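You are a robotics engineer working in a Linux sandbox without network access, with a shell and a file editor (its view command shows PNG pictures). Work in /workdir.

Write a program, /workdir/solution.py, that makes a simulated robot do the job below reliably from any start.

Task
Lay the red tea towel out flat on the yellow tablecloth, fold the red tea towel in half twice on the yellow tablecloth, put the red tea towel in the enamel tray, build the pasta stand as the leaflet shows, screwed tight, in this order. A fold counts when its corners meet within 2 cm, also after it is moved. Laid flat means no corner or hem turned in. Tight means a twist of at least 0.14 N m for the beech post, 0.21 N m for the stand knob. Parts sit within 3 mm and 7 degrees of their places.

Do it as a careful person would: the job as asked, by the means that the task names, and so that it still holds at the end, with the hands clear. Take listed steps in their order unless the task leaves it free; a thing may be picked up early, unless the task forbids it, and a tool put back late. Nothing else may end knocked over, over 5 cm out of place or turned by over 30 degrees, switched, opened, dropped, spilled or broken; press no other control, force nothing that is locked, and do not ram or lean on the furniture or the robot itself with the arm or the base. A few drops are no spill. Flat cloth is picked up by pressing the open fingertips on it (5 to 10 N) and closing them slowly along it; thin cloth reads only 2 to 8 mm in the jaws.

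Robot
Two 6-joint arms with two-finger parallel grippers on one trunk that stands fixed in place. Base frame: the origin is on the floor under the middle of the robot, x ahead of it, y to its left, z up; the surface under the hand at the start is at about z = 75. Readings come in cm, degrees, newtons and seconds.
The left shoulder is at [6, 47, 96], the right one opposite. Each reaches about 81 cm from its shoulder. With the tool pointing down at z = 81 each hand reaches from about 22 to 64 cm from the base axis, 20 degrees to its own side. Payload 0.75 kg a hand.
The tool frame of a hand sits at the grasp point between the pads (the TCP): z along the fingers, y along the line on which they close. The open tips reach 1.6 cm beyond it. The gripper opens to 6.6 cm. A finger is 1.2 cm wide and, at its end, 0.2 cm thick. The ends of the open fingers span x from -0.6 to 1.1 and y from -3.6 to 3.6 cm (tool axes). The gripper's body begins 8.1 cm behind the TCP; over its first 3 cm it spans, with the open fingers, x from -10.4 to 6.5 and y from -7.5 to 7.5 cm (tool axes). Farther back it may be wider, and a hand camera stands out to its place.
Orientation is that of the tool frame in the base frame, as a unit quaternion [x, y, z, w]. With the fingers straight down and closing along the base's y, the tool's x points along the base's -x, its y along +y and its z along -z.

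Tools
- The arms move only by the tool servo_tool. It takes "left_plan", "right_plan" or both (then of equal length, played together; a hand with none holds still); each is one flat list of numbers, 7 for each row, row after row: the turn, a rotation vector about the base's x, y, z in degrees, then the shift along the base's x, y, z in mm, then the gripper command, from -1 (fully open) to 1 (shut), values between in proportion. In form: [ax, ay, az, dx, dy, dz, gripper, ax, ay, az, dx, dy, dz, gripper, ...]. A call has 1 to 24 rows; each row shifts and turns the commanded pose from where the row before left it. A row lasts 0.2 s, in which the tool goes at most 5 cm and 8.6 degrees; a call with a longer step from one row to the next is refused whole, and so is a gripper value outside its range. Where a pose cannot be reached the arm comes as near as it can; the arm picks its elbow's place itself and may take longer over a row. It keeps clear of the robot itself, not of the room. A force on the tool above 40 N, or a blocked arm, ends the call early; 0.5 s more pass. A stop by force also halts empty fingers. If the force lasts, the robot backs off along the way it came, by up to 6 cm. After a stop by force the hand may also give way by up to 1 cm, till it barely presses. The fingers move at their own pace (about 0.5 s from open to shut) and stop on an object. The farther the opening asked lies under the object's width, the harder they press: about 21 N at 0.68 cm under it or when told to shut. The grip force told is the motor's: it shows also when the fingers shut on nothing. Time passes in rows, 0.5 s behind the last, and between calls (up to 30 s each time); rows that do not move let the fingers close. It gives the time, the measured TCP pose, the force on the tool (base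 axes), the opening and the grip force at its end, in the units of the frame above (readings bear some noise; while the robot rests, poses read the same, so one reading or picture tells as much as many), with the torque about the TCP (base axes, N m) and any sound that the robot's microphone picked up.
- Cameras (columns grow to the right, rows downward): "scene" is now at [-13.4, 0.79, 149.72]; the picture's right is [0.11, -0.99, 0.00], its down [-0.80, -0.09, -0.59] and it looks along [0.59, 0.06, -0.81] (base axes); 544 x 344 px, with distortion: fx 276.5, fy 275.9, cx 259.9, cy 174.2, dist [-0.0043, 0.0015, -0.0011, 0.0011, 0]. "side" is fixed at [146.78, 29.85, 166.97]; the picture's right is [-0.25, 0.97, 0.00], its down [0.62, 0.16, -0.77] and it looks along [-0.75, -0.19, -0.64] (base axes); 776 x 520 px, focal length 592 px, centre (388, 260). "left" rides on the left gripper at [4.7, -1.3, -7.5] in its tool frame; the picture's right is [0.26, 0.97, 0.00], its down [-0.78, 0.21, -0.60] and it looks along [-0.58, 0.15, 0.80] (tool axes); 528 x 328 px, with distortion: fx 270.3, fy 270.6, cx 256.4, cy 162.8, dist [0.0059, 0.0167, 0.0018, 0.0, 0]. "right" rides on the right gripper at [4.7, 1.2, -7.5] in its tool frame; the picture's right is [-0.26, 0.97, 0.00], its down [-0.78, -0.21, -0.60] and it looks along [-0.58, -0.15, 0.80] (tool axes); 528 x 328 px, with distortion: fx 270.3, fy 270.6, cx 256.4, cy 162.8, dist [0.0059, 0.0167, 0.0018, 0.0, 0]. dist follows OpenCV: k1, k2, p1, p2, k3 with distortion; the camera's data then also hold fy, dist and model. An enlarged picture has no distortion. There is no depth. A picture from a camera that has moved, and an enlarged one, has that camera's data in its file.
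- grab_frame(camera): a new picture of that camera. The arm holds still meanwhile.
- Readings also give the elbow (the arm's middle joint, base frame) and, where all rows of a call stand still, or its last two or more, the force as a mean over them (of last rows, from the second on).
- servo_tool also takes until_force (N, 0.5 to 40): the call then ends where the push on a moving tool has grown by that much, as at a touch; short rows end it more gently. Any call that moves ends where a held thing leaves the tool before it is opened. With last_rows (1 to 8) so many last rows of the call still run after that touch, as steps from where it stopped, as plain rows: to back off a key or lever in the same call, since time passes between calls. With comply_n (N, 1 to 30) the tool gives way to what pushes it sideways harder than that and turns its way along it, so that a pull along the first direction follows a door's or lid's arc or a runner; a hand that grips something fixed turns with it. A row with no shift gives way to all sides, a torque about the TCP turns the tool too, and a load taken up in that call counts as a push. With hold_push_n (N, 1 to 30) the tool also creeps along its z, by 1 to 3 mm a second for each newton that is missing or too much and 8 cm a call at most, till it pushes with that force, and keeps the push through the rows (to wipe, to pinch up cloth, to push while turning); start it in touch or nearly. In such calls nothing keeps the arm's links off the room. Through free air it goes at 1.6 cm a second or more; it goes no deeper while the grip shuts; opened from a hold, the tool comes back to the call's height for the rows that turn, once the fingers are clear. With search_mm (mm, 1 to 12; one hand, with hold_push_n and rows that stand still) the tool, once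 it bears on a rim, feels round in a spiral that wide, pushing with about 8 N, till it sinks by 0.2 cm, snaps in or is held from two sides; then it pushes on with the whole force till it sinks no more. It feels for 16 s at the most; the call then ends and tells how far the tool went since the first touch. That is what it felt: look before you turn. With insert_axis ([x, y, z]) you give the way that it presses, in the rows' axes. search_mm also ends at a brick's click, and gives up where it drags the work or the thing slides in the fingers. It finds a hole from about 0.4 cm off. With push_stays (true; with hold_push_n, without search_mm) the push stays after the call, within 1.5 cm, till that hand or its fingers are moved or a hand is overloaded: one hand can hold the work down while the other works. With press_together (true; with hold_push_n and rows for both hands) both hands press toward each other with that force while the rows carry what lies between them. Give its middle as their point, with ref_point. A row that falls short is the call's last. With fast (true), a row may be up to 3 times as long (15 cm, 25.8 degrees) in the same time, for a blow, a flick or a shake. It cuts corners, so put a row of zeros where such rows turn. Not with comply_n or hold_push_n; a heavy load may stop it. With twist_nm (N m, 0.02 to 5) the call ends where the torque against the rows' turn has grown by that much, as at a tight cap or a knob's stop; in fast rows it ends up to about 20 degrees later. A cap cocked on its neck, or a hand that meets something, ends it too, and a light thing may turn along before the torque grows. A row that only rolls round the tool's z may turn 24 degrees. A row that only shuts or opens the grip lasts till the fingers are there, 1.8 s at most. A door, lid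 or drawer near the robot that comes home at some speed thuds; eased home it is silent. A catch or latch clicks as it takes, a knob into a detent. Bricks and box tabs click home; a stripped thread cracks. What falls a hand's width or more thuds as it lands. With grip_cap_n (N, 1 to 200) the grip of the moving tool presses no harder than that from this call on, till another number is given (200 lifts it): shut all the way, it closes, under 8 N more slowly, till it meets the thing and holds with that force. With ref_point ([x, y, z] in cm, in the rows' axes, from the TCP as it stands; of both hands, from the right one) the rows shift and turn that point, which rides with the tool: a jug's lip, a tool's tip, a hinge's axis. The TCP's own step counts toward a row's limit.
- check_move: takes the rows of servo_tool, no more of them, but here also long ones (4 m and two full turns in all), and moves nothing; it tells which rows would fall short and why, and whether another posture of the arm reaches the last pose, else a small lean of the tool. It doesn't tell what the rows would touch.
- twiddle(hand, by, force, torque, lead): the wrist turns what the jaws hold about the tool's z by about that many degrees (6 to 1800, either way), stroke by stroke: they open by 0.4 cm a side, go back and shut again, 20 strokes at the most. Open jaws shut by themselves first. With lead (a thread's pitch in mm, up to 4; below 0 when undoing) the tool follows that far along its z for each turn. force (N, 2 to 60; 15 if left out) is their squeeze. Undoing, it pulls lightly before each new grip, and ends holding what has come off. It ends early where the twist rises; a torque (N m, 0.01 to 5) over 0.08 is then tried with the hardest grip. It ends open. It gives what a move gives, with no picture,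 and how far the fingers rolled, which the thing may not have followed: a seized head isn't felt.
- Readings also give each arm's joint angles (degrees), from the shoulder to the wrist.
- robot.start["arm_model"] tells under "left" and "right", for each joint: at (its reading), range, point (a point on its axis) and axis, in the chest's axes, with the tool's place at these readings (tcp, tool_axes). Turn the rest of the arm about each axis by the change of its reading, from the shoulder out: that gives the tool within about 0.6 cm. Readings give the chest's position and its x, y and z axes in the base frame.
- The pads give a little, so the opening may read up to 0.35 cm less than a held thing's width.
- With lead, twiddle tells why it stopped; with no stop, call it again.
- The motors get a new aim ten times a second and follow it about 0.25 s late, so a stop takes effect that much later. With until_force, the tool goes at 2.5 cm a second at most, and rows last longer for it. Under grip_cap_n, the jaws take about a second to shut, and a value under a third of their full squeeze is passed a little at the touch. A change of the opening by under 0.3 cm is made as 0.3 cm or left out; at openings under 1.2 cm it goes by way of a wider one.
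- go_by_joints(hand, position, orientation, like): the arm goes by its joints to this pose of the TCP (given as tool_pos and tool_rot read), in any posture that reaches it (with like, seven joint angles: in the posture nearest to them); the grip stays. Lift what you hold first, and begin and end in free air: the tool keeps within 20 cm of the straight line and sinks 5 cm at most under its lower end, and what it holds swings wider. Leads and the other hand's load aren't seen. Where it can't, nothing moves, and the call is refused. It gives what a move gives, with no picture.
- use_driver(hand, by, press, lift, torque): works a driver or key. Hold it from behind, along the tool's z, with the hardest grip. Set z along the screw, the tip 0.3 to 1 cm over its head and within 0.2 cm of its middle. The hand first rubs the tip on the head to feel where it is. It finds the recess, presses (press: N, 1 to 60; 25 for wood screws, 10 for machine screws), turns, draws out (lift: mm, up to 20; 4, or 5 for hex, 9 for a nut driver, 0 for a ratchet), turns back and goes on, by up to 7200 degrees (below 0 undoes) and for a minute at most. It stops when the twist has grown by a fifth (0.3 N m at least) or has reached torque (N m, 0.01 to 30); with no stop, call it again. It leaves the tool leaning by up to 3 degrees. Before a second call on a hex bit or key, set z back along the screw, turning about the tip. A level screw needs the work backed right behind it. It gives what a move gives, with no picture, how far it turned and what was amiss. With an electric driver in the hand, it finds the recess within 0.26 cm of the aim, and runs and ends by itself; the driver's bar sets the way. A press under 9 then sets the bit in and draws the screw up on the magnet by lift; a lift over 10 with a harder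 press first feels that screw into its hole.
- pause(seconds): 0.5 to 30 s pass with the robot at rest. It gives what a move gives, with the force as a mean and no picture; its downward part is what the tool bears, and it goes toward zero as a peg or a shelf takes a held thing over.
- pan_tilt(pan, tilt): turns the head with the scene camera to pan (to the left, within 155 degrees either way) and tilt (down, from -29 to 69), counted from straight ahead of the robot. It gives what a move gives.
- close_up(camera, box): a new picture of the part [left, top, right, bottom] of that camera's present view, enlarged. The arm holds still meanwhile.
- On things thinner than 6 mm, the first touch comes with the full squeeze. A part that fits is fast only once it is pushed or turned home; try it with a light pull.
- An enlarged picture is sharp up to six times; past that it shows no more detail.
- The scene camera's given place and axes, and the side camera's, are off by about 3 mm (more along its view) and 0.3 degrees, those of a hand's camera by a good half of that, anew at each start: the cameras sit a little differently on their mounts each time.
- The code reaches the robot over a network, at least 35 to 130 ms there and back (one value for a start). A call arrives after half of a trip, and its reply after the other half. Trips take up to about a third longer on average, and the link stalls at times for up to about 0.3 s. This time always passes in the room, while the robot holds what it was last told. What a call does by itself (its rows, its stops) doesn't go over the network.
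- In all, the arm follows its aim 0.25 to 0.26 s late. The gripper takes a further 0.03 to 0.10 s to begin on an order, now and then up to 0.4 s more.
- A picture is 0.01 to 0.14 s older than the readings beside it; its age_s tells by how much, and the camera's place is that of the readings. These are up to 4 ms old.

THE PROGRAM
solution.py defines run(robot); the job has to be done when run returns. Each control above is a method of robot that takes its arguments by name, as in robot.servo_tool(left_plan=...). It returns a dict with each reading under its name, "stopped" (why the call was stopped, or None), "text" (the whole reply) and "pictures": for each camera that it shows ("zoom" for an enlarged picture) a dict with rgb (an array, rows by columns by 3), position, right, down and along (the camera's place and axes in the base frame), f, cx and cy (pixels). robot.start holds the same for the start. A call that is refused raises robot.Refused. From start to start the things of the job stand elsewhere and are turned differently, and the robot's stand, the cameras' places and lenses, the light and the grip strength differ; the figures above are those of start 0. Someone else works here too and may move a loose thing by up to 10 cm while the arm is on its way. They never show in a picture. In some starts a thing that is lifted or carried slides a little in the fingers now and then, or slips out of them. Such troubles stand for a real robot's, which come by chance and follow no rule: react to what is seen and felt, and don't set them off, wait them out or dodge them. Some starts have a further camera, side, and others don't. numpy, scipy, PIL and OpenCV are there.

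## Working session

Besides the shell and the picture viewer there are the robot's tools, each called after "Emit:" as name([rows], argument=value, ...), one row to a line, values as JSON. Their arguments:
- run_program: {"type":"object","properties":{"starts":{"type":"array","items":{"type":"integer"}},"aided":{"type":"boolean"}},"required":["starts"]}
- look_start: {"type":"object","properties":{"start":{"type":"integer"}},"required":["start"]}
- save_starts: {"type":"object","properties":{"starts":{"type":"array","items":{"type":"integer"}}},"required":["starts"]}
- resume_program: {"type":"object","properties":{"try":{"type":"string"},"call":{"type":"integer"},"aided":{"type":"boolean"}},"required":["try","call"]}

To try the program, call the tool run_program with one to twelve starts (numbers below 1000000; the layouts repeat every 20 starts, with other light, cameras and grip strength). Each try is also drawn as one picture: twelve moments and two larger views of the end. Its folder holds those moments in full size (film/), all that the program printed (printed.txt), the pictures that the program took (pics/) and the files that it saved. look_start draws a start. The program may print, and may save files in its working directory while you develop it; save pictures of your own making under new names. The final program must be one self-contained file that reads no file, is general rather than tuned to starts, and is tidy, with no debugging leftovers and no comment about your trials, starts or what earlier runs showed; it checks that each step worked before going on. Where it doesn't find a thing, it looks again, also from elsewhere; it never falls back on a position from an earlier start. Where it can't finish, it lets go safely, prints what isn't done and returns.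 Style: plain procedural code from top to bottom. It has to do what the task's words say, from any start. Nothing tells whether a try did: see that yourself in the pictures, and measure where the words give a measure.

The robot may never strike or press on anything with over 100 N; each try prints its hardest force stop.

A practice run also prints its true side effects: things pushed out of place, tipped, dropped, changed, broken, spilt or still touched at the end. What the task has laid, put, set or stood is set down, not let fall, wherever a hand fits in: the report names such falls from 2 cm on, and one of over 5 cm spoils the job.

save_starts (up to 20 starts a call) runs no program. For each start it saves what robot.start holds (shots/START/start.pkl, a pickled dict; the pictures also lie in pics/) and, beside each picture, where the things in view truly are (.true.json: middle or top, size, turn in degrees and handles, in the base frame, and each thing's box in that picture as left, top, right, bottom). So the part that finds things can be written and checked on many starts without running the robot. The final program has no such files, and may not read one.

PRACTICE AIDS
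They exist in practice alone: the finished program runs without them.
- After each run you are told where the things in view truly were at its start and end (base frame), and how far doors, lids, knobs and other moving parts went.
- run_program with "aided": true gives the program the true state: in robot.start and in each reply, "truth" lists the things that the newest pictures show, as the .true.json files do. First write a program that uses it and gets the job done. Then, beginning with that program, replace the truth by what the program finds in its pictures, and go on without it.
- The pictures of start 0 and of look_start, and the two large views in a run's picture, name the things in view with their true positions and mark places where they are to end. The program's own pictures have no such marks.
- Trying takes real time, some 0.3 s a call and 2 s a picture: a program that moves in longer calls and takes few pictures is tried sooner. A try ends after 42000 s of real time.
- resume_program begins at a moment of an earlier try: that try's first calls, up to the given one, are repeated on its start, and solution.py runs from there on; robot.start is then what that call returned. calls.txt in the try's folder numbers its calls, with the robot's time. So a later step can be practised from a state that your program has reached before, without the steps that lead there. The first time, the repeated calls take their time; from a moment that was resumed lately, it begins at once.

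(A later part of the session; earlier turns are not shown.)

```bash
cd /workdir && for s in 280 298; do echo == $s; awk '/checkpoint even2/{p=1} /PASS/{exit} p' runs/160_start$s/log.txt | grep -E 'overhang|seen [0-9]|stroked|stopped|reach' | sed 's/right \[.*//; s/open.*//' | cut -c1-150 | head -22; done; echo == 289;  awk '/checkpoint cal/{p=1} /PASS/{exit} p' runs/160_start289/log.txt | grep -vE 'bear|vacated' | sed 's/open.*//' | cut -c1-150 | head -40
```

```text
== 280
[594#343 1294] seen 25.4 31.6 75.1 | 25.7 32.4 75.3 | 23.9 30.9 75.2 | 25.5 32.4 75.8 | 
[594#343 1294] overhang 85.1 tip [25.2 32.2 75. ] yaw 89 [ 2.68 55.73  0.  ]
[594#343 1294] seen 25.4 31.6 75.1 | 25.7 32.4 75.3 | 23.9 30.9 75.2 | 25.5 32.4 75.8 | 
[608#349 1340]     stroked left [29.7 55.  75.4] t-1.19 o0.0 F[-3.5 -4.5  7.4] 
[616#351 1373]     stroked left [31.4 83.6 74. ] t-0.20 o0.0 F[-4.1 -5.3  2. ] 
[620#354 1378] overhang 85.1 tip [31.43 83.3  75.  ] yaw 53 [-0.48  5.6   0.  ]
[620#354 1378] seen 30.8 79.0 70.5 | 31.6 80.8 71.3 | 29.3 80.5 71.5 | 31.6 82.2 73.8 | 
[628#359 1398]     stroked left [31.2 80.9 73.6] t-0.19 o0.0 F[-2.6 -4.5  1.7] 
[630#360 1402]     stroked left [31.1 84.1 72.5] t-0.01 o0.0 F[-3.8 -4.6  2. ] 
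[634#363 1407] overhang 85.1 tip [31.58 84.48 75.  ] yaw 53 [-0.63  4.42  0.  ]
[634#363 1407] seen 30.5 78.2 69.2 | 31.3 79.7 69.1 | 29.2 79.5 69.4 | 31.6 82.0 70.8 | 
[641#368 1420]     stroked left [31.2 81.4 73.6] t0.00 o0.0 F[-3.7 -6.1  2.1] 
[642#369 1421]     stroked left [31.2 84.2 72.8] t0.00 o0.0 F[-3.1 -5.1  1.2] 
[647#372 1426] overhang 85.1 tip [31.58 84.45 75.  ] yaw 53 [-0.63  4.45  0.  ]
[647#372 1426] seen 30.5 78.2 69.2 | 31.3 79.7 69.1 | 29.2 79.5 69.4 | 31.6 82.0 70.8 | 
[654#377 1435]     stroked left [31.4 81.7 73.9] t-0.18 o0.0 F[-4.3 -4.8  1. ] 
[655#378 1436]     stroked left [31.1 84.2 73.1] t0.01 o0.0 F[-1.8 -5.9  1.7] 
[662#383 1443] overhang 85.1 tip [31.58 84.47 75.  ] yaw 53 [-0.64  4.43  0.  ]
[662#383 1443] seen 30.5 78.2 69.2 | 31.3 79.7 69.1 | 29.2 79.5 69.4 | 31.6 82.0 70.8 | 
[669#388 1453]     stroked left [31.4 81.7 73.8] t0.03 o0.0 F[-3.5 -5.6  0.8] 
[670#389 1454]     stroked left [31.1 84.1 73. ] t0.00 o0.0 F[-3.4 -5.6  1.4] 
[675#392 1459] overhang 85.1 tip [31.55 84.45 75.  ] yaw 53 [-0.61  4.45  0.  ]
== 298
[601#354 1212] seen 26.3 32.2 75.7 | 27.6 33.1 75.3 | 25.2 31.4 75.7 | 26.7 33.0 76.1 | 
[601#354 1212] overhang 82.9 tip [26.56 32.29 75.  ] yaw 92 [ 1.1  53.28  0.  ]
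[601#354 1212] seen 26.3 32.2 75.7 | 27.6 33.1 75.3 | 25.2 31.4 75.7 | 26.7 33.0 76.1 | 
[614#360 1247]     stroked left [30.4 54.1 75.5] t-1.15 o0.0 F[-4.1 -4.7  7.9] 
[622#362 1274]     stroked left [31.5 81.5 76.2] t0.43 o0.0 F[-3.  -5.7  5.9] 
[626#365 1283] overhang 82.9 tip [31.39 86.3  75.  ] yaw 63 [-1.35  0.33  0.  ]
[626#365 1283] seen 29.9 85.0 72.6 | 31.4 85.5 73.2 | 28.5 85.2 73.7 | 30.9 86.0 73.3 | 
[660#378 1379] AGAIN the left arm does not reach [47.0, 68.0, 80.0]
[675#386 1426] seen 34.3 20.6 75.5 | 34.4 20.6 75.1 | 34.0 16.9 75.1 | 35.2 18.4 75.1 | 
[675#386 1426] overhang 82.9 tip [31.05 33.82 75.  ] yaw 43 [ 0.8  52.79  0.  ]
[675#386 1426] seen 34.3 20.6 75.5 | 34.4 20.6 75.1 | 34.0 16.9 75.1 | 35.2 18.4 75.1 | 
[687#391 1448]   stopped: servo_tool stopped in row 24 (left hand): the force on the tool passed its limit at 40 N (the readings are from after the st
[687#391 1448]     stroked left [31.  46.6 75. ] t0.06 o0.0 F[2.  0.1 0.1] 
[696#393 1457]     stroked left [31.9 80.3 75.9] t-0.50 o0.0 F[-1.9 -8.6  3. ] 
[697#394 1459]     stroked left [31.2 81.9 75.9] t0.59 o0.05 F[-0.9 -8.   6.4] 
[703#399 1466] seen 34.4 20.6 75.5 | 34.6 20.9 75.1 | 34.3 16.9 75.1 | 35.4 18.4 75.1 | 
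[703#399 1466] overhang 82.9 tip [30.87 33.86 75.  ] yaw 44 [ 0.89 52.77  0.  ]
[703#399 1466] seen 34.4 20.6 75.5 | 34.6 20.9 75.1 | 34.3 16.9 75.1 | 35.4 18.4 75.1 | 
[716#405 1489]     stroked left [30.4 54.2 75.1] t-0.80 o0.0 F[-3.3 -9.   6.7] 
[724#407 1498]     stroked left [31.6 81.6 76. ] t-0.01 o0.0 F[-3.8 -4.8  1.3] 
[730#412 1504] seen 34.4 20.6 75.5 | 34.6 20.9 75.1 | 34.3 16.9 75.1 | 35.4 18.4 75.1 | 
[730#412 1504] overhang 82.9 tip [30.88 33.87 75.  ] yaw 44 [ 0.88 52.76  0.  ]
== 289
[92#46 115] checkpoint cal
[96#48 118] seen 23.3 19.1 75.1 | 58.2 23.4 75.1 | 54.6 37.4 75.1 | 23.0 31.9 75.1 | 
[96#49 119] edge 21.7 11.1
[96#50 121] rim 0.18
[96#50 121] tray (array([38.2 , 49.12, 75.  ]), np.float64(-8.4))
[114#59 143] rim 0.18
[114#59 143] tray (array([52.48, 61.  , 75.  ]), np.float64(86.4))
[114#60 144] seen 23.3 19.1 75.1 | 58.2 23.4 75.1 | 54.6 37.4 75.1 | 23.0 31.9 75.1 | 
[114#60 144] flat? [ 1.33 11.62  6.56 13.94] [0.61 0.45 0.66 0.56] 0.46
[114#61 144] seen 23.3 19.1 75.1 | 58.2 23.4 75.1 | 54.6 37.4 75.1 | 23.0 31.9 75.1 | 
[123#66 156]     stroked left [58.8 27.8 75.1] t0.06 o0.0 F[-12.1   3.4   5.4] right [ 25.6 -12.7  90.4] t0.29 o6.59 F[-3.3 -5.5  0.5]
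[127#69 163] seen 23.9 19.4 75.1 | 60.2 24.6 75.1 | 58.4 37.5 75.1 | 24.1 33.0 75.1 | 
[136#74 176]     stroked left [27.1 15.9 74.9] t-0.07 o0.0 F[-4.5  6.8  6.8] right [ 25.6 -12.7  90.4] t0.30 o6.59 F[-2.3 -5.5 -1.1]
[140#77 182] seen 25.8 14.2 75.1 | 60.2 24.6 75.1 | 58.4 37.5 75.1 | 24.1 33.0 75.1 | 
[150#83 200]     pressed left [26.3 30.3 74.8] t-0.34 o6.54 F[ 0.1  1.  13.1] right [27.6 16.1 75.5] t-0.66 o6.59 F[-3.4 -8.6  9.9]
[158#87 227]     pinched left [28.8 30.8 74.8] t-0.39 o0.18 F[-4.1  1.   5.8] right [30.1 16.3 75.5] t-0.04 o1.38 F[-0.8  0.6  6. ]
[162#89 244]       exact? left [22.5 30.7 81.2] t-0.39 o0.18 F[ 4.3 -3.6 -3.1] right [23.7 16.4 81.1] t-7.58 o1.38 F[ -4.1 -13.1   0.3]
[162#89 244]       exact? left [22.5 30.7 81.2] t-0.39 o0.18 F[ 4.3 -3.6 -3.1] right [23.7 16.4 81.1] t-7.58 o1.38 F[ -4.1 -13.1   0.3]
[166#91 259]     spread left [ 25.5  28.7 112.4] t0.19 o0.18 F[ 3.2 -3.2  3.1] right [ 25.7  15.2 112.7] t-12.43 o1.39 F[-1.  -2.8 -4.2]
[168#92 262]     spread left [ 25.5  29.7 112.5] t0.15 o0.18 F[ 3.7 -3.9  3. ] right [ 25.7  15.2 112.7] t-12.43 o1.39 F[-1.6 -2.4 -4.6]
[168#93 265]     spread left [ 25.5  30.7 112.4] t0.20 o0.18 F[ 3.8 -3.5  2.8] right [ 25.7  15.2 112.7] t-12.43 o1.39 F[-1.  -2.3 -4.6]
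[169#94 267]     spread left [ 25.5  31.8 112.5] t0.23 o0.18 F[ 4.3 -3.7  4.1] right [ 25.7  15.2 112.7] t-12.43 o1.39 F[-0.3 -2.4 -5.5]
[170#95 270]     spread left [ 25.5  32.8 112.5] t0.12 o0.18 F[ 3.2 -2.2  4.9] right [ 25.7  15.2 112.7] t-12.43 o1.39 F[-0.9 -2.  -4.4]
[171#96 272]     spread left [ 25.5  33.8 112.4] t0.04 o0.18 F[ 4.1 -3.1  3.3] right [ 25.7  15.2 112.7] t-12.43 o1.39 F[-0.5 -2.8 -4.4]
[172#97 275]     spread left [ 25.4  34.8 112.5] t-0.02 o0.18 F[ 3.6 -3.2  3.5] right [ 25.7  15.2 112.7] t-12.41 o1.39 F[-0.7 -1.5 -5.7]
[173#98 277]     spread left [ 25.4  35.8 112.5] t0.12 o0.18 F[ 4.4 -3.2  3. ] right [ 25.7  15.2 112.7] t-12.41 o1.41 F[ 0.2 -2.7 -4.6]
[174#99 280]     spread left [ 25.4  36.8 112.5] t0.14 o0.18 F[ 5.8 -2.4  3.3] right [ 25.7  15.2 112.7] t-12.40 o1.39 F[-0.2 -2.6 -3.7]
[175#100 282]     spread left [ 25.3  37.7 112.5] t0.17 o0.18 F[ 3.4 -4.6  3.8] right [ 25.6  15.2 112.7] t-12.41 o1.39 F[-1.1 -0.3 -4.4]
[178#102 290]     hang left [ 24.3  36.6 112.5] t-0.02 o0.18 F[ 4.4 -3.2  4. ] right [ 25.3  14.1 112.4] t-13.48 o1.39 F[ 3.8 14.2  5.7]
[178#102 290] hang 25.3 13.1 111.6 | 25.4 16.6 80.0 | 25.7 40.9 81.0 | 25.3 39.9 118.4 | 
[181#103 298]   stopped: servo_tool stopped in row 7 (right hand): the held thing left the tool; the commanded pose is now the measured one
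[181#103 298] AGAIN the towel slipped from a hand
[193#108 328] seen 26.9 19.6 75.6 | 54.2 27.1 75.1 | 41.0 39.9 75.1 | 27.0 29.1 77.3 | 
[200#113 346]     pressed left [29.9 23.9 75.1] t-0.32 o4.5 F[-0.6  1.6 12.3] right [ 25.7 -12.4  92.5] t-1.02 o0.03 F[ 3.9  5.2 -0.4]
[206#116 371] AGAIN a hand did not get hold of the towel
[210#118 381] seen 28.7 18.1 75.7 | 54.5 27.6 75.1 | 40.2 38.6 75.1 | 23.9 24.9 77.0 | 
[218#123 396]     pressed left [28.9 22.9 75. ] t0.01 o4.5 F[ 0.2 -0.3 11.7] right [ 25.7 -12.4  92.5] t-1.02 o0.03 F[ 3.6  5.6 -0.3]
[228#126 433] AGAIN a hand did not get hold of the towel
[232#128 439] seen 30.7 17.2 75.7 | 55.1 28.1 75.1 | 40.1 38.5 75.1 | 25.1 24.8 75.9 | 
[240#133 453]     pressed left [29.5 22.  74.9] t-0.30 o4.58 F[ 1.  -1.2 12.7] right [ 25.7 -12.4  92.5] t-1.01 o0.03 F[ 3.4  5.4 -0.5]
```

```bash
cd /workdir; wc -l src/*.py | tail -20; cat src/towel.py | sed -n 1,330p
```

```text
     5 src/s10.py
     8 src/s2.py
    27 src/s3.py
     8 src/s4.py
    16 src/s5.py
    14 src/s6.py
    44 src/s7.py
    11 src/s8.py
    10 src/s9.py
   694 src/stand.py
     5 src/t1.py
    15 src/t2.py
    29 src/t3.py
    26 src/t4.py
    27 src/t5.py
    20 src/t6.py
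   826 src/towel.py
   355 src/vision.py
    72 src/x.py
  4566 total


# ---------------------------------------------------------------- handling the towel

FINGERTIP = vec(0.35, 0, TIP)
INSET = 1.6  # how far from its ends an edge is held
BITE = {1: 4.7, 2: 4.5}
LEAD = {1: 0.0, 2: 0.4}
SPARE = {1: vec(0.75, 1.75), 2: vec(0.15, 0.15)}
ASKEW = -6
DIAGONAL = 36.5  # the angle between the towel's length and its diagonal
PINNED = 5.2  # how far from its corners the folded towel is pressed to slide it
SQUEEZE = 10  # N; a harder grip snags the cloth


def fingertips(hand, point, height, yaw, tilt=None):
    """The tool pose with the fingertips at that height over point, closing across yaw; the fingers lean only as far as the reach asks.

    With a tilt, the hand is tipped away from the robot by that, or by as much as keeps it clear of the robot.
    """
    point = at_height(point, TABLE + height)
    out = bearing(point - shoulder(hand))
    toward = out + wrap(yaw - out, 180) * (height < 1 or tilt is not None)
    least = 3 * max(height - 38, 0) - 3 * max(21 - apart(point, shoulder(hand)), 0) * (1 < height < 15 and tilt is None)
    tipped = LEVEL if tilt is None else rot((0, np.clip(6 * (26.3 - point[0]), tilt, 32), 0))
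    for lean in range(32 if hand == "right" and height < 1 else int(least), 84, 2):
        R = tipped @ rot(lean * heading(toward - 90)) @ tool(yaw)
        if norm(point - R @ (FINGERTIP + 20 * UP) - shoulder(hand)) < REACH - np.clip(1.7 - height / 12, 1, 1.5):
            break
    return point - R @ FINGERTIP, R


def tips(hand):
    p, R = pose(hand)
    return p + R @ FINGERTIP


def yaw_of(hand):
    return bearing(pose(hand)[1][:, 1]) - 90


def on_table(x, y):
    """A place on the tablecloth, counted from the table's edge and from the board with the stand's parts."""
    return vec(S["edge"] + x, S["board"] + y, TABLE)


def approach(goals, opening):
    """Brings the hands to a little above their poses, and makes sure that the towel still lies as last seen."""
    travel({hand: (p - 0.7 * at_height(R[:, 2], 0) + 4 * UP, R) for hand, (p, R) in goals.items()}, TABLE + 8, opening=opening)
    need(not vacated(S["towel"]), "the towel has been moved")


def descend(goals):
    """Lowers the fingertips to their poses 0.7 cm over the towel; leaning fingers slide forward as they press, and stay back by that."""
    reach({hand: (p - 0.7 * at_height(R[:, 2], 0), R) for hand, (p, R) in goals.items()}, 0.4, 2.0)


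def hover(goals):
    approach(goals, 0)
    descend(goals)


def bear(plans, push, **options):
    """Plays rows, {hand: rows}, while the fingertips keep up a push on the cloth."""
    stopped = call("servo_tool", **{hand + "_plan": rows for hand, rows in plans.items()}, hold_push_n=push, insert_axis=[0, 0, -1], **options)["stopped"]
    hs('bear')
    for hand in plans:
        pushed(hand, -UP)
    return not stopped


def press(slopes, push):
    """Presses the open fingertips on the cloth, and turns each hand till its closing line has its slope, {hand: degrees}."""
    for k in range(4):
        lines = {hand: pose(hand)[1][:, 1] for hand in slopes}
        turns = {hand: turn_onto(y, unit(at_height(y, 0)) + np.radians(slopes[hand]) * UP) for hand, y in lines.items()}
        if k and all(norm(rotvec(turns[hand])) < 0.4 and S["force"][hand][2] > 0.7 * push for hand in slopes):
            break
        bear({hand: row((ORIGIN, LEVEL), (ORIGIN, turn), S["grip"][hand], 8 / max(norm(rotvec(turn)), 8)) + still([S["grip"][hand]] * (2 if k else 4))
              for hand, turn in turns.items()}, push, push_stays=True)


def close_along(drifts, push, gentle, lead):
    """Shuts the pressed fingers slowly, if gentle with less force; each hand goes along by its drift for each cm that they shut."""
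    for _ in range(3):
        start = max(S["opening"][hand] for hand in drifts)
        openings = [start, *np.arange(start - 0.55, 1.2, -0.55), 0]
        plans = {hand: [row((ORIGIN, LEVEL), ((a - max(b, 0.6) + 2 * lead * (a == start)) * drift, LEVEL), max(b, 1.25 * gentle))
                        for a, b in zip(openings, openings[1:])] for hand, drift in drifts.items()}
        if bear({hand: sum(rows, []) + [0.0] * 6 + rows[-1][6:] for hand, rows in plans.items()}, push):
            break
    if gentle:
        bear({hand: still([0] * 3) for hand in drifts}, 1.5, grip_cap_n=SQUEEZE)
    S["grip"].update(dict.fromkeys(drifts, 0))


def unjam(hands, most=0.45, tries=2):
    """Cloth that stands crosswise keeps the jaws from gripping; it falls in line when they open a little and shut again."""
    for _ in range(tries):
        jammed = [hand for hand in hands if S["opening"][hand] > most + angle(pose(hand)[1][:, 2], -UP) / 120]
        if jammed:
            bear({hand: still([2.2, 0]) for hand in jammed}, 5)


def closing_along(way, point, hand):
    """The yaw at which a hand's jaws close along a way at that point."""
    return bearing(way) + (90 if angle(way, heading(bearing(point - shoulder(hand)) - 60)) < 130 else -90)


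def cloth_at(m, point):
    """The map of the towel round point; against the white tray only its red checks tell."""
    return m["checks" if point[2] > TABLE else "towel"]


def edge_off(hand, point, inward):
    """How much farther inward than point the hand's own camera shows the towel's edge."""
    shown = places(np.argwhere(cloth_at(table_map(look(hand), point[2] + 0.2), point))) - point
    along = (shown @ inward)[(abs(shown @ np.cross(UP, inward)) < 0.8) & (abs(shown @ inward) < 2.5)]
    off = np.percentile(along, 3) - 0.15 if len(along) > 25 else 0.0
    log('edge off', hand, off, len(along))
    return off * (abs(off) < 1.6)


def gather(edges, layers=1, gentle=True, bite=5.4, lead=0.0, exact=False):
    """Takes the cloth by its edge, {hand: (point, the way inward)}: one finger pins it that far in, and the other sweeps the edge up to that."""
    goals, slopes, gap = {}, {}, min(OPEN - bite, 1.3)
    for hand, (point, inward) in edges.items():
        goals[hand] = fingertips(hand, point + (bite - gap) / 2 * inward, 0.7, closing_along(inward, point, max(edges)))
        slopes[hand] = max(0.8 * layers - 0.3, 0) * np.sign(goals[hand][1][:, 1] @ inward)
    approach(goals, bite + gap)
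    descend({hand: (p + (exact and edge_off(hand, *edges[hand])) * edges[hand][1], R) for hand, (p, R) in goals.items()})
    press(slopes, 7)
    hs("pressed"); peek(layers == 2)
    close_along({hand: inward / 2 for hand, (_, inward) in edges.items()}, 7, gentle, lead)
    if min(S["opening"][hand] for hand in edges) < 0.15:
        let_go(*edges)
        raise Failed("a hand did not get hold of the towel")


def rub(points, yaw, tilt=None):
    """Takes the pressed fingertips to their points, {hand: point}."""
    goals = {hand: fingertips(hand, point, 0.7, yaw, tilt) for hand, point in points.items()}
    follow(lines({hand: [(p + (tips(hand)[2] - TABLE - 0.7) * UP, R)] for hand, (p, R) in goals.items()}, 0.9),
           rest=0, hold_push_n=4, insert_axis=[0, 0, -1], push_stays=True)
    for hand in points:
        pushed(hand, -UP)


def stroke(path, turn=0.0, within=0.7):
    """The left hand presses its shut fingertips on the towel and slides it along the path, turning with it."""
    yaws = bearing(path[0] - shoulder("left")) + turn * np.linspace(-0.5, 0.5, len(path))
    hover({"left": fingertips("left", path[0], 0.7, yaws[0])})
    bear({"left": still([0] * 5)}, 4, push_stays=True)
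    for point, yaw in [*zip(path[1:], yaws[1:]), (path[-1], yaws[-1])]:
        if apart(point, tips("left")) > within:
            rub({"left": point}, yaw)
            hs('stroked')
    rise(["left"], TABLE + 5, rest=0)


def let_go(*hands, width=5.0):
    S["grip"].update(dict.fromkeys(hands, width))
    call("servo_tool", **{hand + "_plan": still([width]) for hand in hands}, grip_cap_n=200)


def aside(*hands):
    """Takes hands just out of the scene camera's view of the towel."""
    spots = dict(left=(vec(25, 13, -3), tool(25)), right=(vec(20, 35, -3), tool(70)))
    goals = {hand: (shoulder(hand) + p, R) for hand, (p, R) in spots.items() if hand in hands and norm(shoulder(hand) + p - pose(hand)[0]) > 3}
    if goals:
        travel(goals, TABLE + 9, 4.7)


def let_down():
    """Sets down on the table what the hands may still hold of the towel, and takes them aside."""
    heights = {hand: tips(hand)[2] - TABLE for hand in HANDS if S["grip"][hand] == 0 and S["opening"][hand] > 0.08}
    if max(heights.values(), default=0) > 4.5:
        aside(*(hand for hand in HANDS if hand not in heights))
        by = (on_table(8, 11) - tips(max(heights))) * (max(heights.values()) > 12)
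        carry({hand: [fingertips(hand, tips(hand) + by, h, yaw_of(hand)) for h in (height, 3)] for hand, height in heights.items()}, 3)
    if heights:
        let_go(*heights)
    aside(*HANDS)


def see_table():
    return look("scene", box_corners((20, 68), (4, 62), (TABLE,)))


def vacated(outline):
    """Whether bare tablecloth now shows within the outline of a thing."""
    bare = table_map(see_table(), outline[0, 2])["bare"]
    within = cv2.erode(filled(cells(outline), bare).astype(np.uint8), disc(0.6))
    log('vacated', within[bare].sum() * CELL ** 2)
    return within[bare].sum() * CELL ** 2 > 12


def towel_in(pic):
    """The towel's outline, its corners counter-clockwise from the near right one, and how much is missing of their tips."""
    m = table_map(pic)
    outline = S["towel"] = places(largest(m["towel"]))
    need(len(outline) > 100, "the towel is not to be seen")
    corners = places(four_corners(cells(outline)))
    corners, cut = sharp_corners(outline, np.roll(corners, -np.argmin(corners[:, 0] + corners[:, 1]), 0))
    tw('seen', corners)
    return dict(map=m, outline=outline, corners=corners, cut=cut)


def see_towel():
    let_down()
    return towel_in(see_table())


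def see_tray():
    let_down()
    tray = tray_in(see_table())
    if not tray:
        park()
        tray = tray_in(look("scene", box_corners((20, 75), (25, 76), (TABLE,))))
    log('tray', tray)
    need(tray, "the tray is not to be seen")
    return tray


def area_in(outline):
    return cv2.contourArea(outline[:, :2].astype(np.float32))


def same_place(tray, other, within):
    return apart(tray[0], other[0]) < within and abs(wrap(tray[1] - other[1], 180)) < 5 * within


def move_tray(goal):
    """Slides the tray by its wall to the goal, turning it where it is farthest from the board, and notes where it first stood."""
    tray = see_tray()
    if not same_place(tray, goal, 2):
        middle, yaw = min(tray, goal, key=lambda at: at[0][1])
        clear = vec(middle[0], 0.3 * middle[1] + 0.7 * max(tray[0][1], goal[0][1]), TABLE), yaw
        steps = zip(*([*np.linspace(a, b, 5), *np.linspace(b, c, 5)[1:]] for a, b, c in zip(tray, clear, goal)))
        (p, R), *path = [(at_height(middle + heading(yaw + 90) * TRAY[1] / 2, TABLE + RIM + 0.3), tool(yaw)) for middle, yaw in steps]
        travel({"left": (p + 4 * UP, R)}, TABLE + 10, opening=3.4)
        need(not vacated(rectangle(tray[0] + RIM * UP, tray[1], TRAY)), "the tray has been moved")
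        reach({"left": (p, R)}, step=1.5)
        S.setdefault("home", tray)
        grip("left", 0)
        carry({"left": path}, 1.2)
        let_go("left", width=3)
        need(same_place(see_tray(), goal, 2), "the tray did not come along")


def both(steps, step=2.5, exact=False, tilt=None, **options):
    """Both hands carry the towel; each step gives the places of the right and the left fingertips."""
    paths = {hand: [fingertips(hand, pair[k], pair[k][2] - TABLE, bearing(pair[1] - pair[0]) + S["twist"][hand], tilt) for pair in steps]
             for k, hand in enumerate(("right", "left"))}
    need(carry(paths, step, **options), "the towel slipped from a hand")
    for _ in range(2 * exact):
        hs('  exact?')
        paths = {hand: path[-1:] for hand, path in paths.items() if norm(pose(hand)[0] - path[-1][0]) > 0.4}
        need(not paths or carry(paths, 1.0), "the towel slipped from a hand")


def both_tips():
    return np.array([tips("right"), tips("left")])


def raised(pair, x, height):
    """Two places on the table, moved ahead by x and lifted to height; either may differ between the two."""
    return np.c_[pair[:, 0] + x, pair[:, 1], np.zeros(2) + TABLE + height]


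def take_edge(towel, inset):
    """Both hands gather the near edge and lift it; the left end may be rolled in, and is taken that far from its side."""
    corners = towel["corners"]
    v = unit(corners[3] - corners[0])
    u = np.cross(v, UP)
    ahead, beside = (towel["outline"] - corners[0]) @ u, (towel["outline"] - corners[0]) @ v
    right = corners[0] + (INSET + beside[(abs(ahead - 5.4) < 1) & (beside < 4)].max(initial=0)) * v
    gather(dict(right=(right, u), left=(corners[3] - inset * v, u)))
    unjam(HANDS)
    hs('pinched')
    S["twist"] = {hand: wrap(yaw_of(hand) - bearing(tips("left") - tips("right"))) for hand in HANDS}
    held, back = both_tips(), min(both_tips()[:, 0].min() - S["edge"] - 0.5, 7)
    both([raised(held, -0.5, 1.5)], 1.2, rest=0)
    both([raised(held, -back / 2, 4.5), raised(held, -back, 6)], 1.2, True)


def level_pair(x, y, span):
    return np.array([on_table(x, y), on_table(x, y + span)])


def spread(most):
    """Moves the left hand away from the right one till both feel the pull of the edge between them; returns the span at which it is just taut."""
    way, felt, pull = unit(at_height(tips("left") - tips("right"), 0)), [], np.zeros(2)
    while apart(tips("left"), tips("right")) < most and (pull < (2, 1.2)).any():
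        need(not shift("left", 1.0 * way)["stopped"] and min(S["opening"].values()) > 0.08, "the towel slipped from a hand")
        felt.append(vec(S["force"]["right"] @ way, -S["force"]["left"] @ way))
        pull = felt[-1] - np.median(felt[:-1] or felt, 0)
        hs('spread')
    return apart(tips("left"), tips("right")) - max(pull.min(), 0) / 8 + 0.1


# ---------------------------------------------------------------- laying flat and folding

FLING = ((10, 0.8, 37.5), (20, 1.6, 37.5), (25, 2, 37.2), (25, 2, 34.5), (22, 2, 27), (18, 2, 20), (13, 2, 14), (9, 2, 9), (5, 1.5, 5.5), (1.5, 1.5, 4), (-2, 1.5, 3.8))
TURN = ((27.4, 28), (33.5, 25.3), (37.3, 21), (37.5, 16))


def is_flat(towel):
    short = np.tile(TOWEL, 2) - sides_of(towel["corners"])
    log('flat?', short, towel["cut"], area_in(towel["outline"]) / np.prod(TOWEL))
    return towel["cut"].max() < 1.3 and short.max() < 2.2 and area_in(towel["outline"]) > 0.9 * np.prod(TOWEL)


def lies_along(towel):
    """Whether the towel lies at about its full length, with a short edge toward the robot."""
    corners = towel["corners"]
    return (sides_of(corners) > (29.5, 0, 25, 11)).all() and abs(bearing(corners[1] - corners[0])) < 45


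def tip_of(towel, way):
    """The point of the towel that lies farthest that way, and the way inward from it."""
    outline = towel["outline"]
    tip = outline[np.argmax(outline @ way)]
    return tip, unit(outline[abs(np.linalg.norm(outline - tip, axis=1) - 5) < 1].mean(0) - tip)


def draw_out(by):
    """Lifts the towel by what the left hand holds and lays it down trailing, that far off its usual place; returns the tip that hung lowest."""
    held, yaw, start = tips("left"), yaw_of("left"), on_table(-1, 1) + by
    up = [(held, 3, yaw), (0.8 * held + 0.2 * start, 25, yaw), (0.4 * held + 0.6 * start, 46, 90), (start, 46, 90)]
```

```bash
cd /workdir; sed -n 330,600p src/towel.py
```

```text
    up = [(held, 3, yaw), (0.8 * held + 0.2 * start, 25, yaw), (0.4 * held + 0.6 * start, 46, 90), (start, 46, 90)]
    for way in (up, [(start + run * heading(24), 46 - 0.9 * run, 100) for run in (23, 47)]):
        need(carry({"left": [fingertips("left", *at) for at in way]}, rest=4), "the towel slipped from the hand")
    hs('rope'); tw('rope')
    return tip_of(towel_in(see_table()), heading(205))


def take_diagonal(towel):
    """Gets two opposite corners out of a heap, or by its top layer out of a packet: what hangs lowest is a corner, and from a corner the opposite one."""
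    (tip, inward), by, goal = tip_of(towel, heading(145)), ORIGIN, on_table(4, 2.5)
    if area_in(towel["outline"]) < 0.35 * np.prod(TOWEL):
        gather(dict(left=(tip + 4 * inward, inward)), 0, bite=3.2)
    else:
        gather(dict(left=(tip, inward)), bite=4.2)
    for k in range(6):
        tip, inward = draw_out(by)
        log('ROPE', apart(tip, tips("left")), tip - goal)
        if apart(tip, tips("left")) < 35 + 4 * (S["opening"]["left"] > 0.45):
            gather(dict(left=tip_of(see_towel(), heading(205 + 25 * (-1) ** k))), bite=3.6)
            by = ORIGIN
        elif apart(tip, goal) > 3:
            by = by + goal - tip
        else:
            return gather(dict(right=(tip, heading(np.clip(bearing(inward), -10, 12)))))
    raise Failed("no corner of the towel came free")


def take_corners(towel):
    """Draws the towel up over the table's edge by its diagonal, which lays out its other corners, and takes the one next to the right hand's."""
    take_diagonal(towel)
    hs('pinched')
    S["twist"] = dict.fromkeys(HANDS, 0)
    ways = dict(right=((tips("right"), 4), (on_table(6, 4), 26), (on_table(4.5, 2.5), 31)), left=((on_table(41, 14), 8), (on_table(36, 20), 26), (on_table(24, 34), 31)))
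    need(carry({hand: [fingertips(hand, *at, 95) for at in way] for hand, way in ways.items()}), "the towel slipped from a hand")
    both([raised(level_pair(4.5, 2.5, 39), 0, 31)], rest=5)
    sv('diag')
    both([raised(level_pair(4.5, 2.5, span), x, height) for span, x, height in ((39, -6.5, 31), (39, -6.5, 21), (39, 0, 13), (39, 9, 9), (33, 17, 6))], 1.8)
    let_go("left")
    aside("left")
    gather(dict(left=tip_of(towel_in(see_table()), heading(215))), bite=3.6)
    hs('pinched')
    need(carry({"left": [fingertips("left", tips("left") + vec(4, 3, 0), 8, 100)]}), "the towel slipped from the hand")


def fling_out():
    """Hangs the towel by the edge that the hands hold and swings it out onto the tablecloth, so that this edge falls over the table's."""
    pair = level_pair(3.7, 3, min(apart(*both_tips()) - 0.5, 19))
    both([raised(pair, 8, 14), raised(pair, 8, 28), raised(pair, 0, 37.5)], 3.5)
    pair[1] = pair[0] + vec(-1, spread(TOWEL[1] - 3.5), 0)
    both([raised(pair, 0, 37.5)], 1.5)
    call("pause", seconds=1.0)
    hs('hang'); tw('hang', None, 0)
    both([raised(pair + vec(0, y, 0), x, height) for x, y, height in FLING], 14.5, fast=True)
    let_go(*HANDS)
    attempt(draw_up, TOWEL[0])


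def draw_on(corners, by):
    """Draws the towel away from the robot by the middle of its far edge."""
    start = corners[1:3].mean(0) - 1.5 * np.cross(unit(corners[2] - corners[1]), UP)
    stroke([start, start + np.clip(by, 2, 12) * heading(0)])


def draw_up(length):
    """Draws the towel's near edge up over the table's edge, which turns out hems and corners."""
    corners = see_towel()["corners"]
    draw_on(corners, S["edge"] + 2.5 + length * unit(corners[2] - corners[1])[1] - corners[1:3, 0].min())


def inside_corner(corners, k):
    return corners[k] + 2 * (unit(corners[k - 1] - corners[k]) + unit(corners[k - 3] - corners[k]))


def bring_near():
    """Slides the towel till both hands can take its near edge, and returns what is seen of it then."""
    goal = on_table(3.2, 2.6)
    for _ in range(5):
        towel = see_towel()
        corners = towel["corners"]
        if corners[::3, 0].min() < goal[0] - 1.9:
            draw_on(corners, goal[0] + 1 - corners[::3, 0].min())
        elif apart(corners[0], shoulder("right")) > apart(goal, shoulder("right")) + 1.5 or corners[0, 1] < goal[1] - 1.6:
            leading = 3 * (bearing(goal - corners[0]) % 360 < 150)
            stroke(inside_corner(corners, leading) + np.array([ORIGIN, goal - corners[0]]), -np.clip(bearing(corners[1] - corners[0]), -35, 35))
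        else:
            return towel
    raise Failed("the towel is not where both hands reach it")


def lay_flat():
    """Shakes the towel out by its near edge; if that is not free, or four such shakes have not helped, by two corners."""
    towel = see_towel()
    if not (lies_along(towel) and is_flat(towel)):
        S["shakes"] = (S.get("shakes", 0) + 1) % 5 * lies_along(towel)
        if S["shakes"]:
            take_edge(bring_near(), 4.2 if S["shakes"] == 3 else 2.2)
        else:
            take_corners(towel)
        fling_out()
        towel = see_towel()
        if not lies_along(towel) and (towel["corners"][2] - towel["corners"][1])[1] > TOWEL[1] - 3:  # a corner that lies folded far in falls out over the edge
            push_out(TOWEL[0])
            draw_up(TOWEL[0] - 9)
            draw_up(TOWEL[0])
            towel = see_towel()
        for k in np.flatnonzero((abs(towel["cut"] - 1.4) < 0.6) & lies_along(towel)):
            pat(towel["corners"][k], unit(inside_corner(towel["corners"], k) - towel["corners"][k]))
            towel = see_towel()
        need(lies_along(towel) and is_flat(towel), "the towel does not lie flat")
    S["shakes"], S["stripes"] = 0, {fold: stripes_along(towel, fold) for fold in (1, 2)}
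    checkpoint('flat')


def slide(corners, goal, turn):
    """Strokes the towel till its far right corner is at goal; the fingers press where that also turns it by about that much."""
    middle, best = corners.mean(0), (np.inf, None)
    inner = np.array([inside_corner(corners, k) for k in range(4)])
    for start in np.linspace(np.linspace(inner[0], inner[1], 17), np.linspace(inner[3], inner[2], 17), 25).reshape(-1, 3):
        end, arm = goal + rot(turn * UP) @ (start - corners[1]), start - middle
        off = np.radians(wrap(bearing(end - start) - bearing(arm)))
        turned = off - 2 * np.arctan(np.tan(off / 2) * np.exp(-norm(end - start) * norm(arm) / (norm(arm) ** 2 + (0.29 * apart(*corners[::2])) ** 2)))
        ahead = ((corners - start) @ unit(end - start)).max()
        cost = abs(np.degrees(turned) - turn) + 0.7 * max(ahead - 12, 0) + 0.05 * ahead + max(apart(start, shoulder("left")) - 55, 0)
        if end[0] > S["edge"] + 2.2 and cost < best[0]:
            best = cost, [start, end]
    log("slide", turn, best[0], *np.ravel(best[1] or [])[[0, 1, 3, 4]])
    need(best[1], "the towel cannot be slid into place")
    stroke(best[1], np.clip(turn, -35, 35))


def push_out(length):
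    """Slides the towel out over the table's edge, a little askew, till the right hand reaches its far edge; returns what is seen of it then."""
    for k in range(8):
        towel = see_towel()
        corners = towel["corners"]
        yaw = bearing(corners[2] - corners[1]) - 90
        centre = shoulder("right") + 2.3 * heading(yaw) + 11 * heading(yaw + 90)
        goal = on_table(0, 0.9)
        goal[0] = min(centre[0] + np.sqrt(max((REACH - 2.3) ** 2 - (goal[1] - centre[1]) ** 2, 0)), S["edge"] + 0.7 * length)
        lying = (goal[0] - S["edge"] + (corners[2, 0] - corners[1, 0]) / 2) / heading(yaw)[0]
        log('out', yaw, goal, lying / length, apart(corners[1], centre))
        if abs(yaw + 3) > 9 or corners[1, 0] > goal[0] + (17 if lying > (0.465 - 0.008 * k) * length else 5):
            slide(corners, on_table(np.clip(corners[1, 0] - S["edge"] - 11, 0.78 * length, length + 2), 0.9), ASKEW - yaw)
        elif corners[1, 0] > goal[0] + 5:
            slide(corners, goal - vec(0.3, 0.3, 0), np.clip(ASKEW - yaw, -4, 0))
        elif apart(corners[1], centre) > REACH - 1.3 or corners[1, 1] < S["board"] - 0.7:
            stroke(inside_corner(corners, 1) + np.outer((0, apart(goal, corners[1]) + 0.5), unit(goal - corners[1])))
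        else:
            return towel
    raise Failed("the towel is not where both hands reach it")


def sides_at(towel, back):
    """Where the towel's right and left side are, that far from its far edge."""
    corners, outline = towel["corners"], towel["outline"]
    v = unit(corners[2] - corners[1])
    across = outline[abs((outline - corners[1]) @ np.cross(UP, v) - back) < 1]
    right = (across - corners[1:3].mean(0)) @ v < 0
    need(right.any() and not right.all(), "the towel's sides are not to be seen")
    return np.array([across[right].mean(0), across[~right].mean(0)])


def take_far_edge(towel, length, layers):
    """Both hands gather the far edge at its ends and draw the near end up onto the table by it; returns the span between them."""
    corners = towel["corners"]
    v = unit(corners[2] - corners[1])
    inward = np.cross(UP, v)
    pair = corners[1] + np.outer((sides_at(towel, 3) - corners[1]) @ v + vec(INSET, -2 * INSET), v)
    pair = np.array([edge_at(towel["outline"], point, inward) - 0.1 * inward for point in pair])
    log('planned', pair[:, :2].ravel())
    gather(dict(right=(pair[0], inward), left=(pair[1], inward)), layers, False, BITE[layers], LEAD[layers], exact=True)
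    hs('shut'); peek(layers == 2)
    if layers == 1:
        unjam(HANDS)
    else:
        unjam(["left"], 0.95, 5)
        follow(lines({hand: [(pose(hand)[0] + 0.5 * UP, pose(hand)[1])] for hand in HANDS}, 0.13))
        hs('bear'); peek(True)
    hs('pinched'); tw('pinched'); log('lean', angle(pose('right')[1][:, 2], -UP))
    S["twist"] = dict.fromkeys(HANDS, 0)
    span = min(apart(*pair), (tips("left") - tips("right")) @ v + 0.3)
    pair = level_pair(0, INSET + 1.2, span)
    both([raised(both_tips(), 0.5, 1.5), raised(both_tips(), 2, 5), raised(pair, 0.85 * length - 1.8, 0.2 * length + 5.4)], 1.2, True)
    both([raised(pair, length / 2 + 6, 0.32 * length)], 1.2)
    S['span'] = span; checkpoint('drawn%d' % layers)
    return span


def near_corners():
    """The corners of the end that trails from the hands."""
    outline = towel_in(see_table())["outline"]
    return np.array([outline[outline @ way < (outline @ way).min() + 0.15].mean(0) - 0.2 * way for way in (heading(40), heading(-45))])


def lower_half(pair):
    """How far the towel's near edge and its crease lie ahead of two places, or None."""
    m, v = table_map(see_table()), unit(pair[1] - pair[0])
    u, beside = np.cross(v, UP), np.arange(-2, apart(*pair) + 3, 0.3)
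    found = []
    for ahead, beyond in ((np.arange(4, -7, -0.1), ~m["towel"]), (np.arange(8, 25, 0.1), m["bare"])):
        grid = cells(pair[0] + beside[:, None, None] * v + ahead[:, None] * u)[..., ::-1]
        towel, beyond = (sample(mask.astype(np.float32), grid) > 0.5 for mask in (m["towel"], beyond))
        rows, steps = np.nonzero(towel[:, :-18] & towel[:, 10:-8] & ~towel[:, 11:-7] & beyond[:, 14:-4] & beyond[:, 18:])
        if len(rows) < 12:
            return None
        line = least_squares(lambda c: np.polyval(c, beside[rows]) - ahead[steps + 10], (0, 0), loss="soft_l1", f_scale=0.2).x
        found.append(np.polyval(line, (0, apart(*pair))))
    return found


def swing(pair, length, radii, tilt):
    """Carries the held edge down an arc about the middle of the towel, whose near edge is at pair."""
    u = np.cross(unit(pair[1] - pair[0]), UP)
    arc = [(length / 2 - radii * heading(a)[0], np.maximum((radii - 0.8) * heading(a)[1], 1.6)) for a in (85, 62, 40, 20, 0)]
    both([raised(pair + np.outer(along, u), 0, height) for along, height in arc], 1.2, True, tilt)


def swing_over(span, length, aside_by, tilt, spare, beyond=0.0):
    """Lays the held edge over the end that trails from it, anew with a wider or narrower swing till the crease is at half the length.

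    A folded right side looks short enough while its crease still lies flat; one more swing, wider there by beyond, rolls that up.
    """
    near = near_corners()
    hs('drawn'); tw('drawn'); errs('drawn'); log('near', near[:, :2].ravel(), 'span', span)
    v = unit(near[1] - near[0])
    pair, u = near[1] - np.outer(2 * INSET + aside_by + vec(span, 0), v), np.cross(v, UP)
    radii, drawn, excess = length / 2 - 6.4 + 0.4 * spare, both_tips(), np.zeros(2)
    for _ in range(8):
        if excess.min() < -0.6:
            both([drawn], 1.2)
        swing(pair, length, radii, tilt)
        edge, crease = lower_half(pair) or (np.zeros(2), length / 2 - spare)
        pair = pair + np.outer(edge, u)
        excess = crease + spare - edge - length / 2
        log('SWING', radii, 'edge', edge, 'excess', excess, 'along', (both_tips() - pair) @ u)
        excess = 0.85 * excess + 0.15 * excess[::-1]
        wider = np.clip(length / 2 - (both_tips() - pair) @ u + np.minimum(excess, np.maximum(0.6, excess - 0.6)), length / 2 - 7.5, length / 2 - 2)
        even = abs(excess) < (0.55, 0.5)
        radii = np.where(even, radii, wider)
        if even.all():
            break
    if beyond and excess[0] > -0.2:
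        swing(pair, length, vec(wider[0] + beyond, radii[1] - 0.1), tilt)
    hs('low'); tw('low')
    let_go(*HANDS, width=3.2)


def brush_off():
    """Takes the open hands away toward the robot, which tips over what stands up between their fingers."""
    carry({hand: [fingertips(hand, tips(hand) - back * heading(0), height, yaw_of(hand), 9) for back, height in ((0.5, 2.8), (4.5, 3.8))] for hand in HANDS}, 1.2, rest=0)


def turn_out_hem(back):
    """The edge that was held lies rolled up; it unrolls when both hands slide the folded towel out over the table's edge and back."""
    for _ in range(4):
        towel = see_towel()
        errs('released'); checkpoint('released')
        corners, sides = towel["corners"], sides_at(towel, 3.5)
        pair = sides + np.outer((2.3, -0.13 * apart(*sides)), unit(sides[1] - sides[0]))
        if apart(pair[0], shoulder("right")) < REACH + 10.8:
            break
        stroke(inside_corner(corners, 0) + np.array([ORIGIN, on_table(0.8, 1.2) - corners[0]]))
    hover({hand: fingertips(hand, point, 0.7, 90) for hand, point in zip(("right", "left"), pair)})
    bear({hand: still([0] * 5) for hand in HANDS}, 4, push_stays=True)
    errs('pressed')
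    while posture("right", *fingertips("right", on_table(back + 0.5, 3.8), 0.4, 90, 0)) is None and back > 10:
        back -= 0.5
    for x in (1.3, back):
        rub(dict(zip(("right", "left"), level_pair(x, 3.8, apart(*pair) + 0.7))), 90, 0)
        hs('slid'); tw('slid')
    rise(HANDS, TABLE + 5, rest=0)
```

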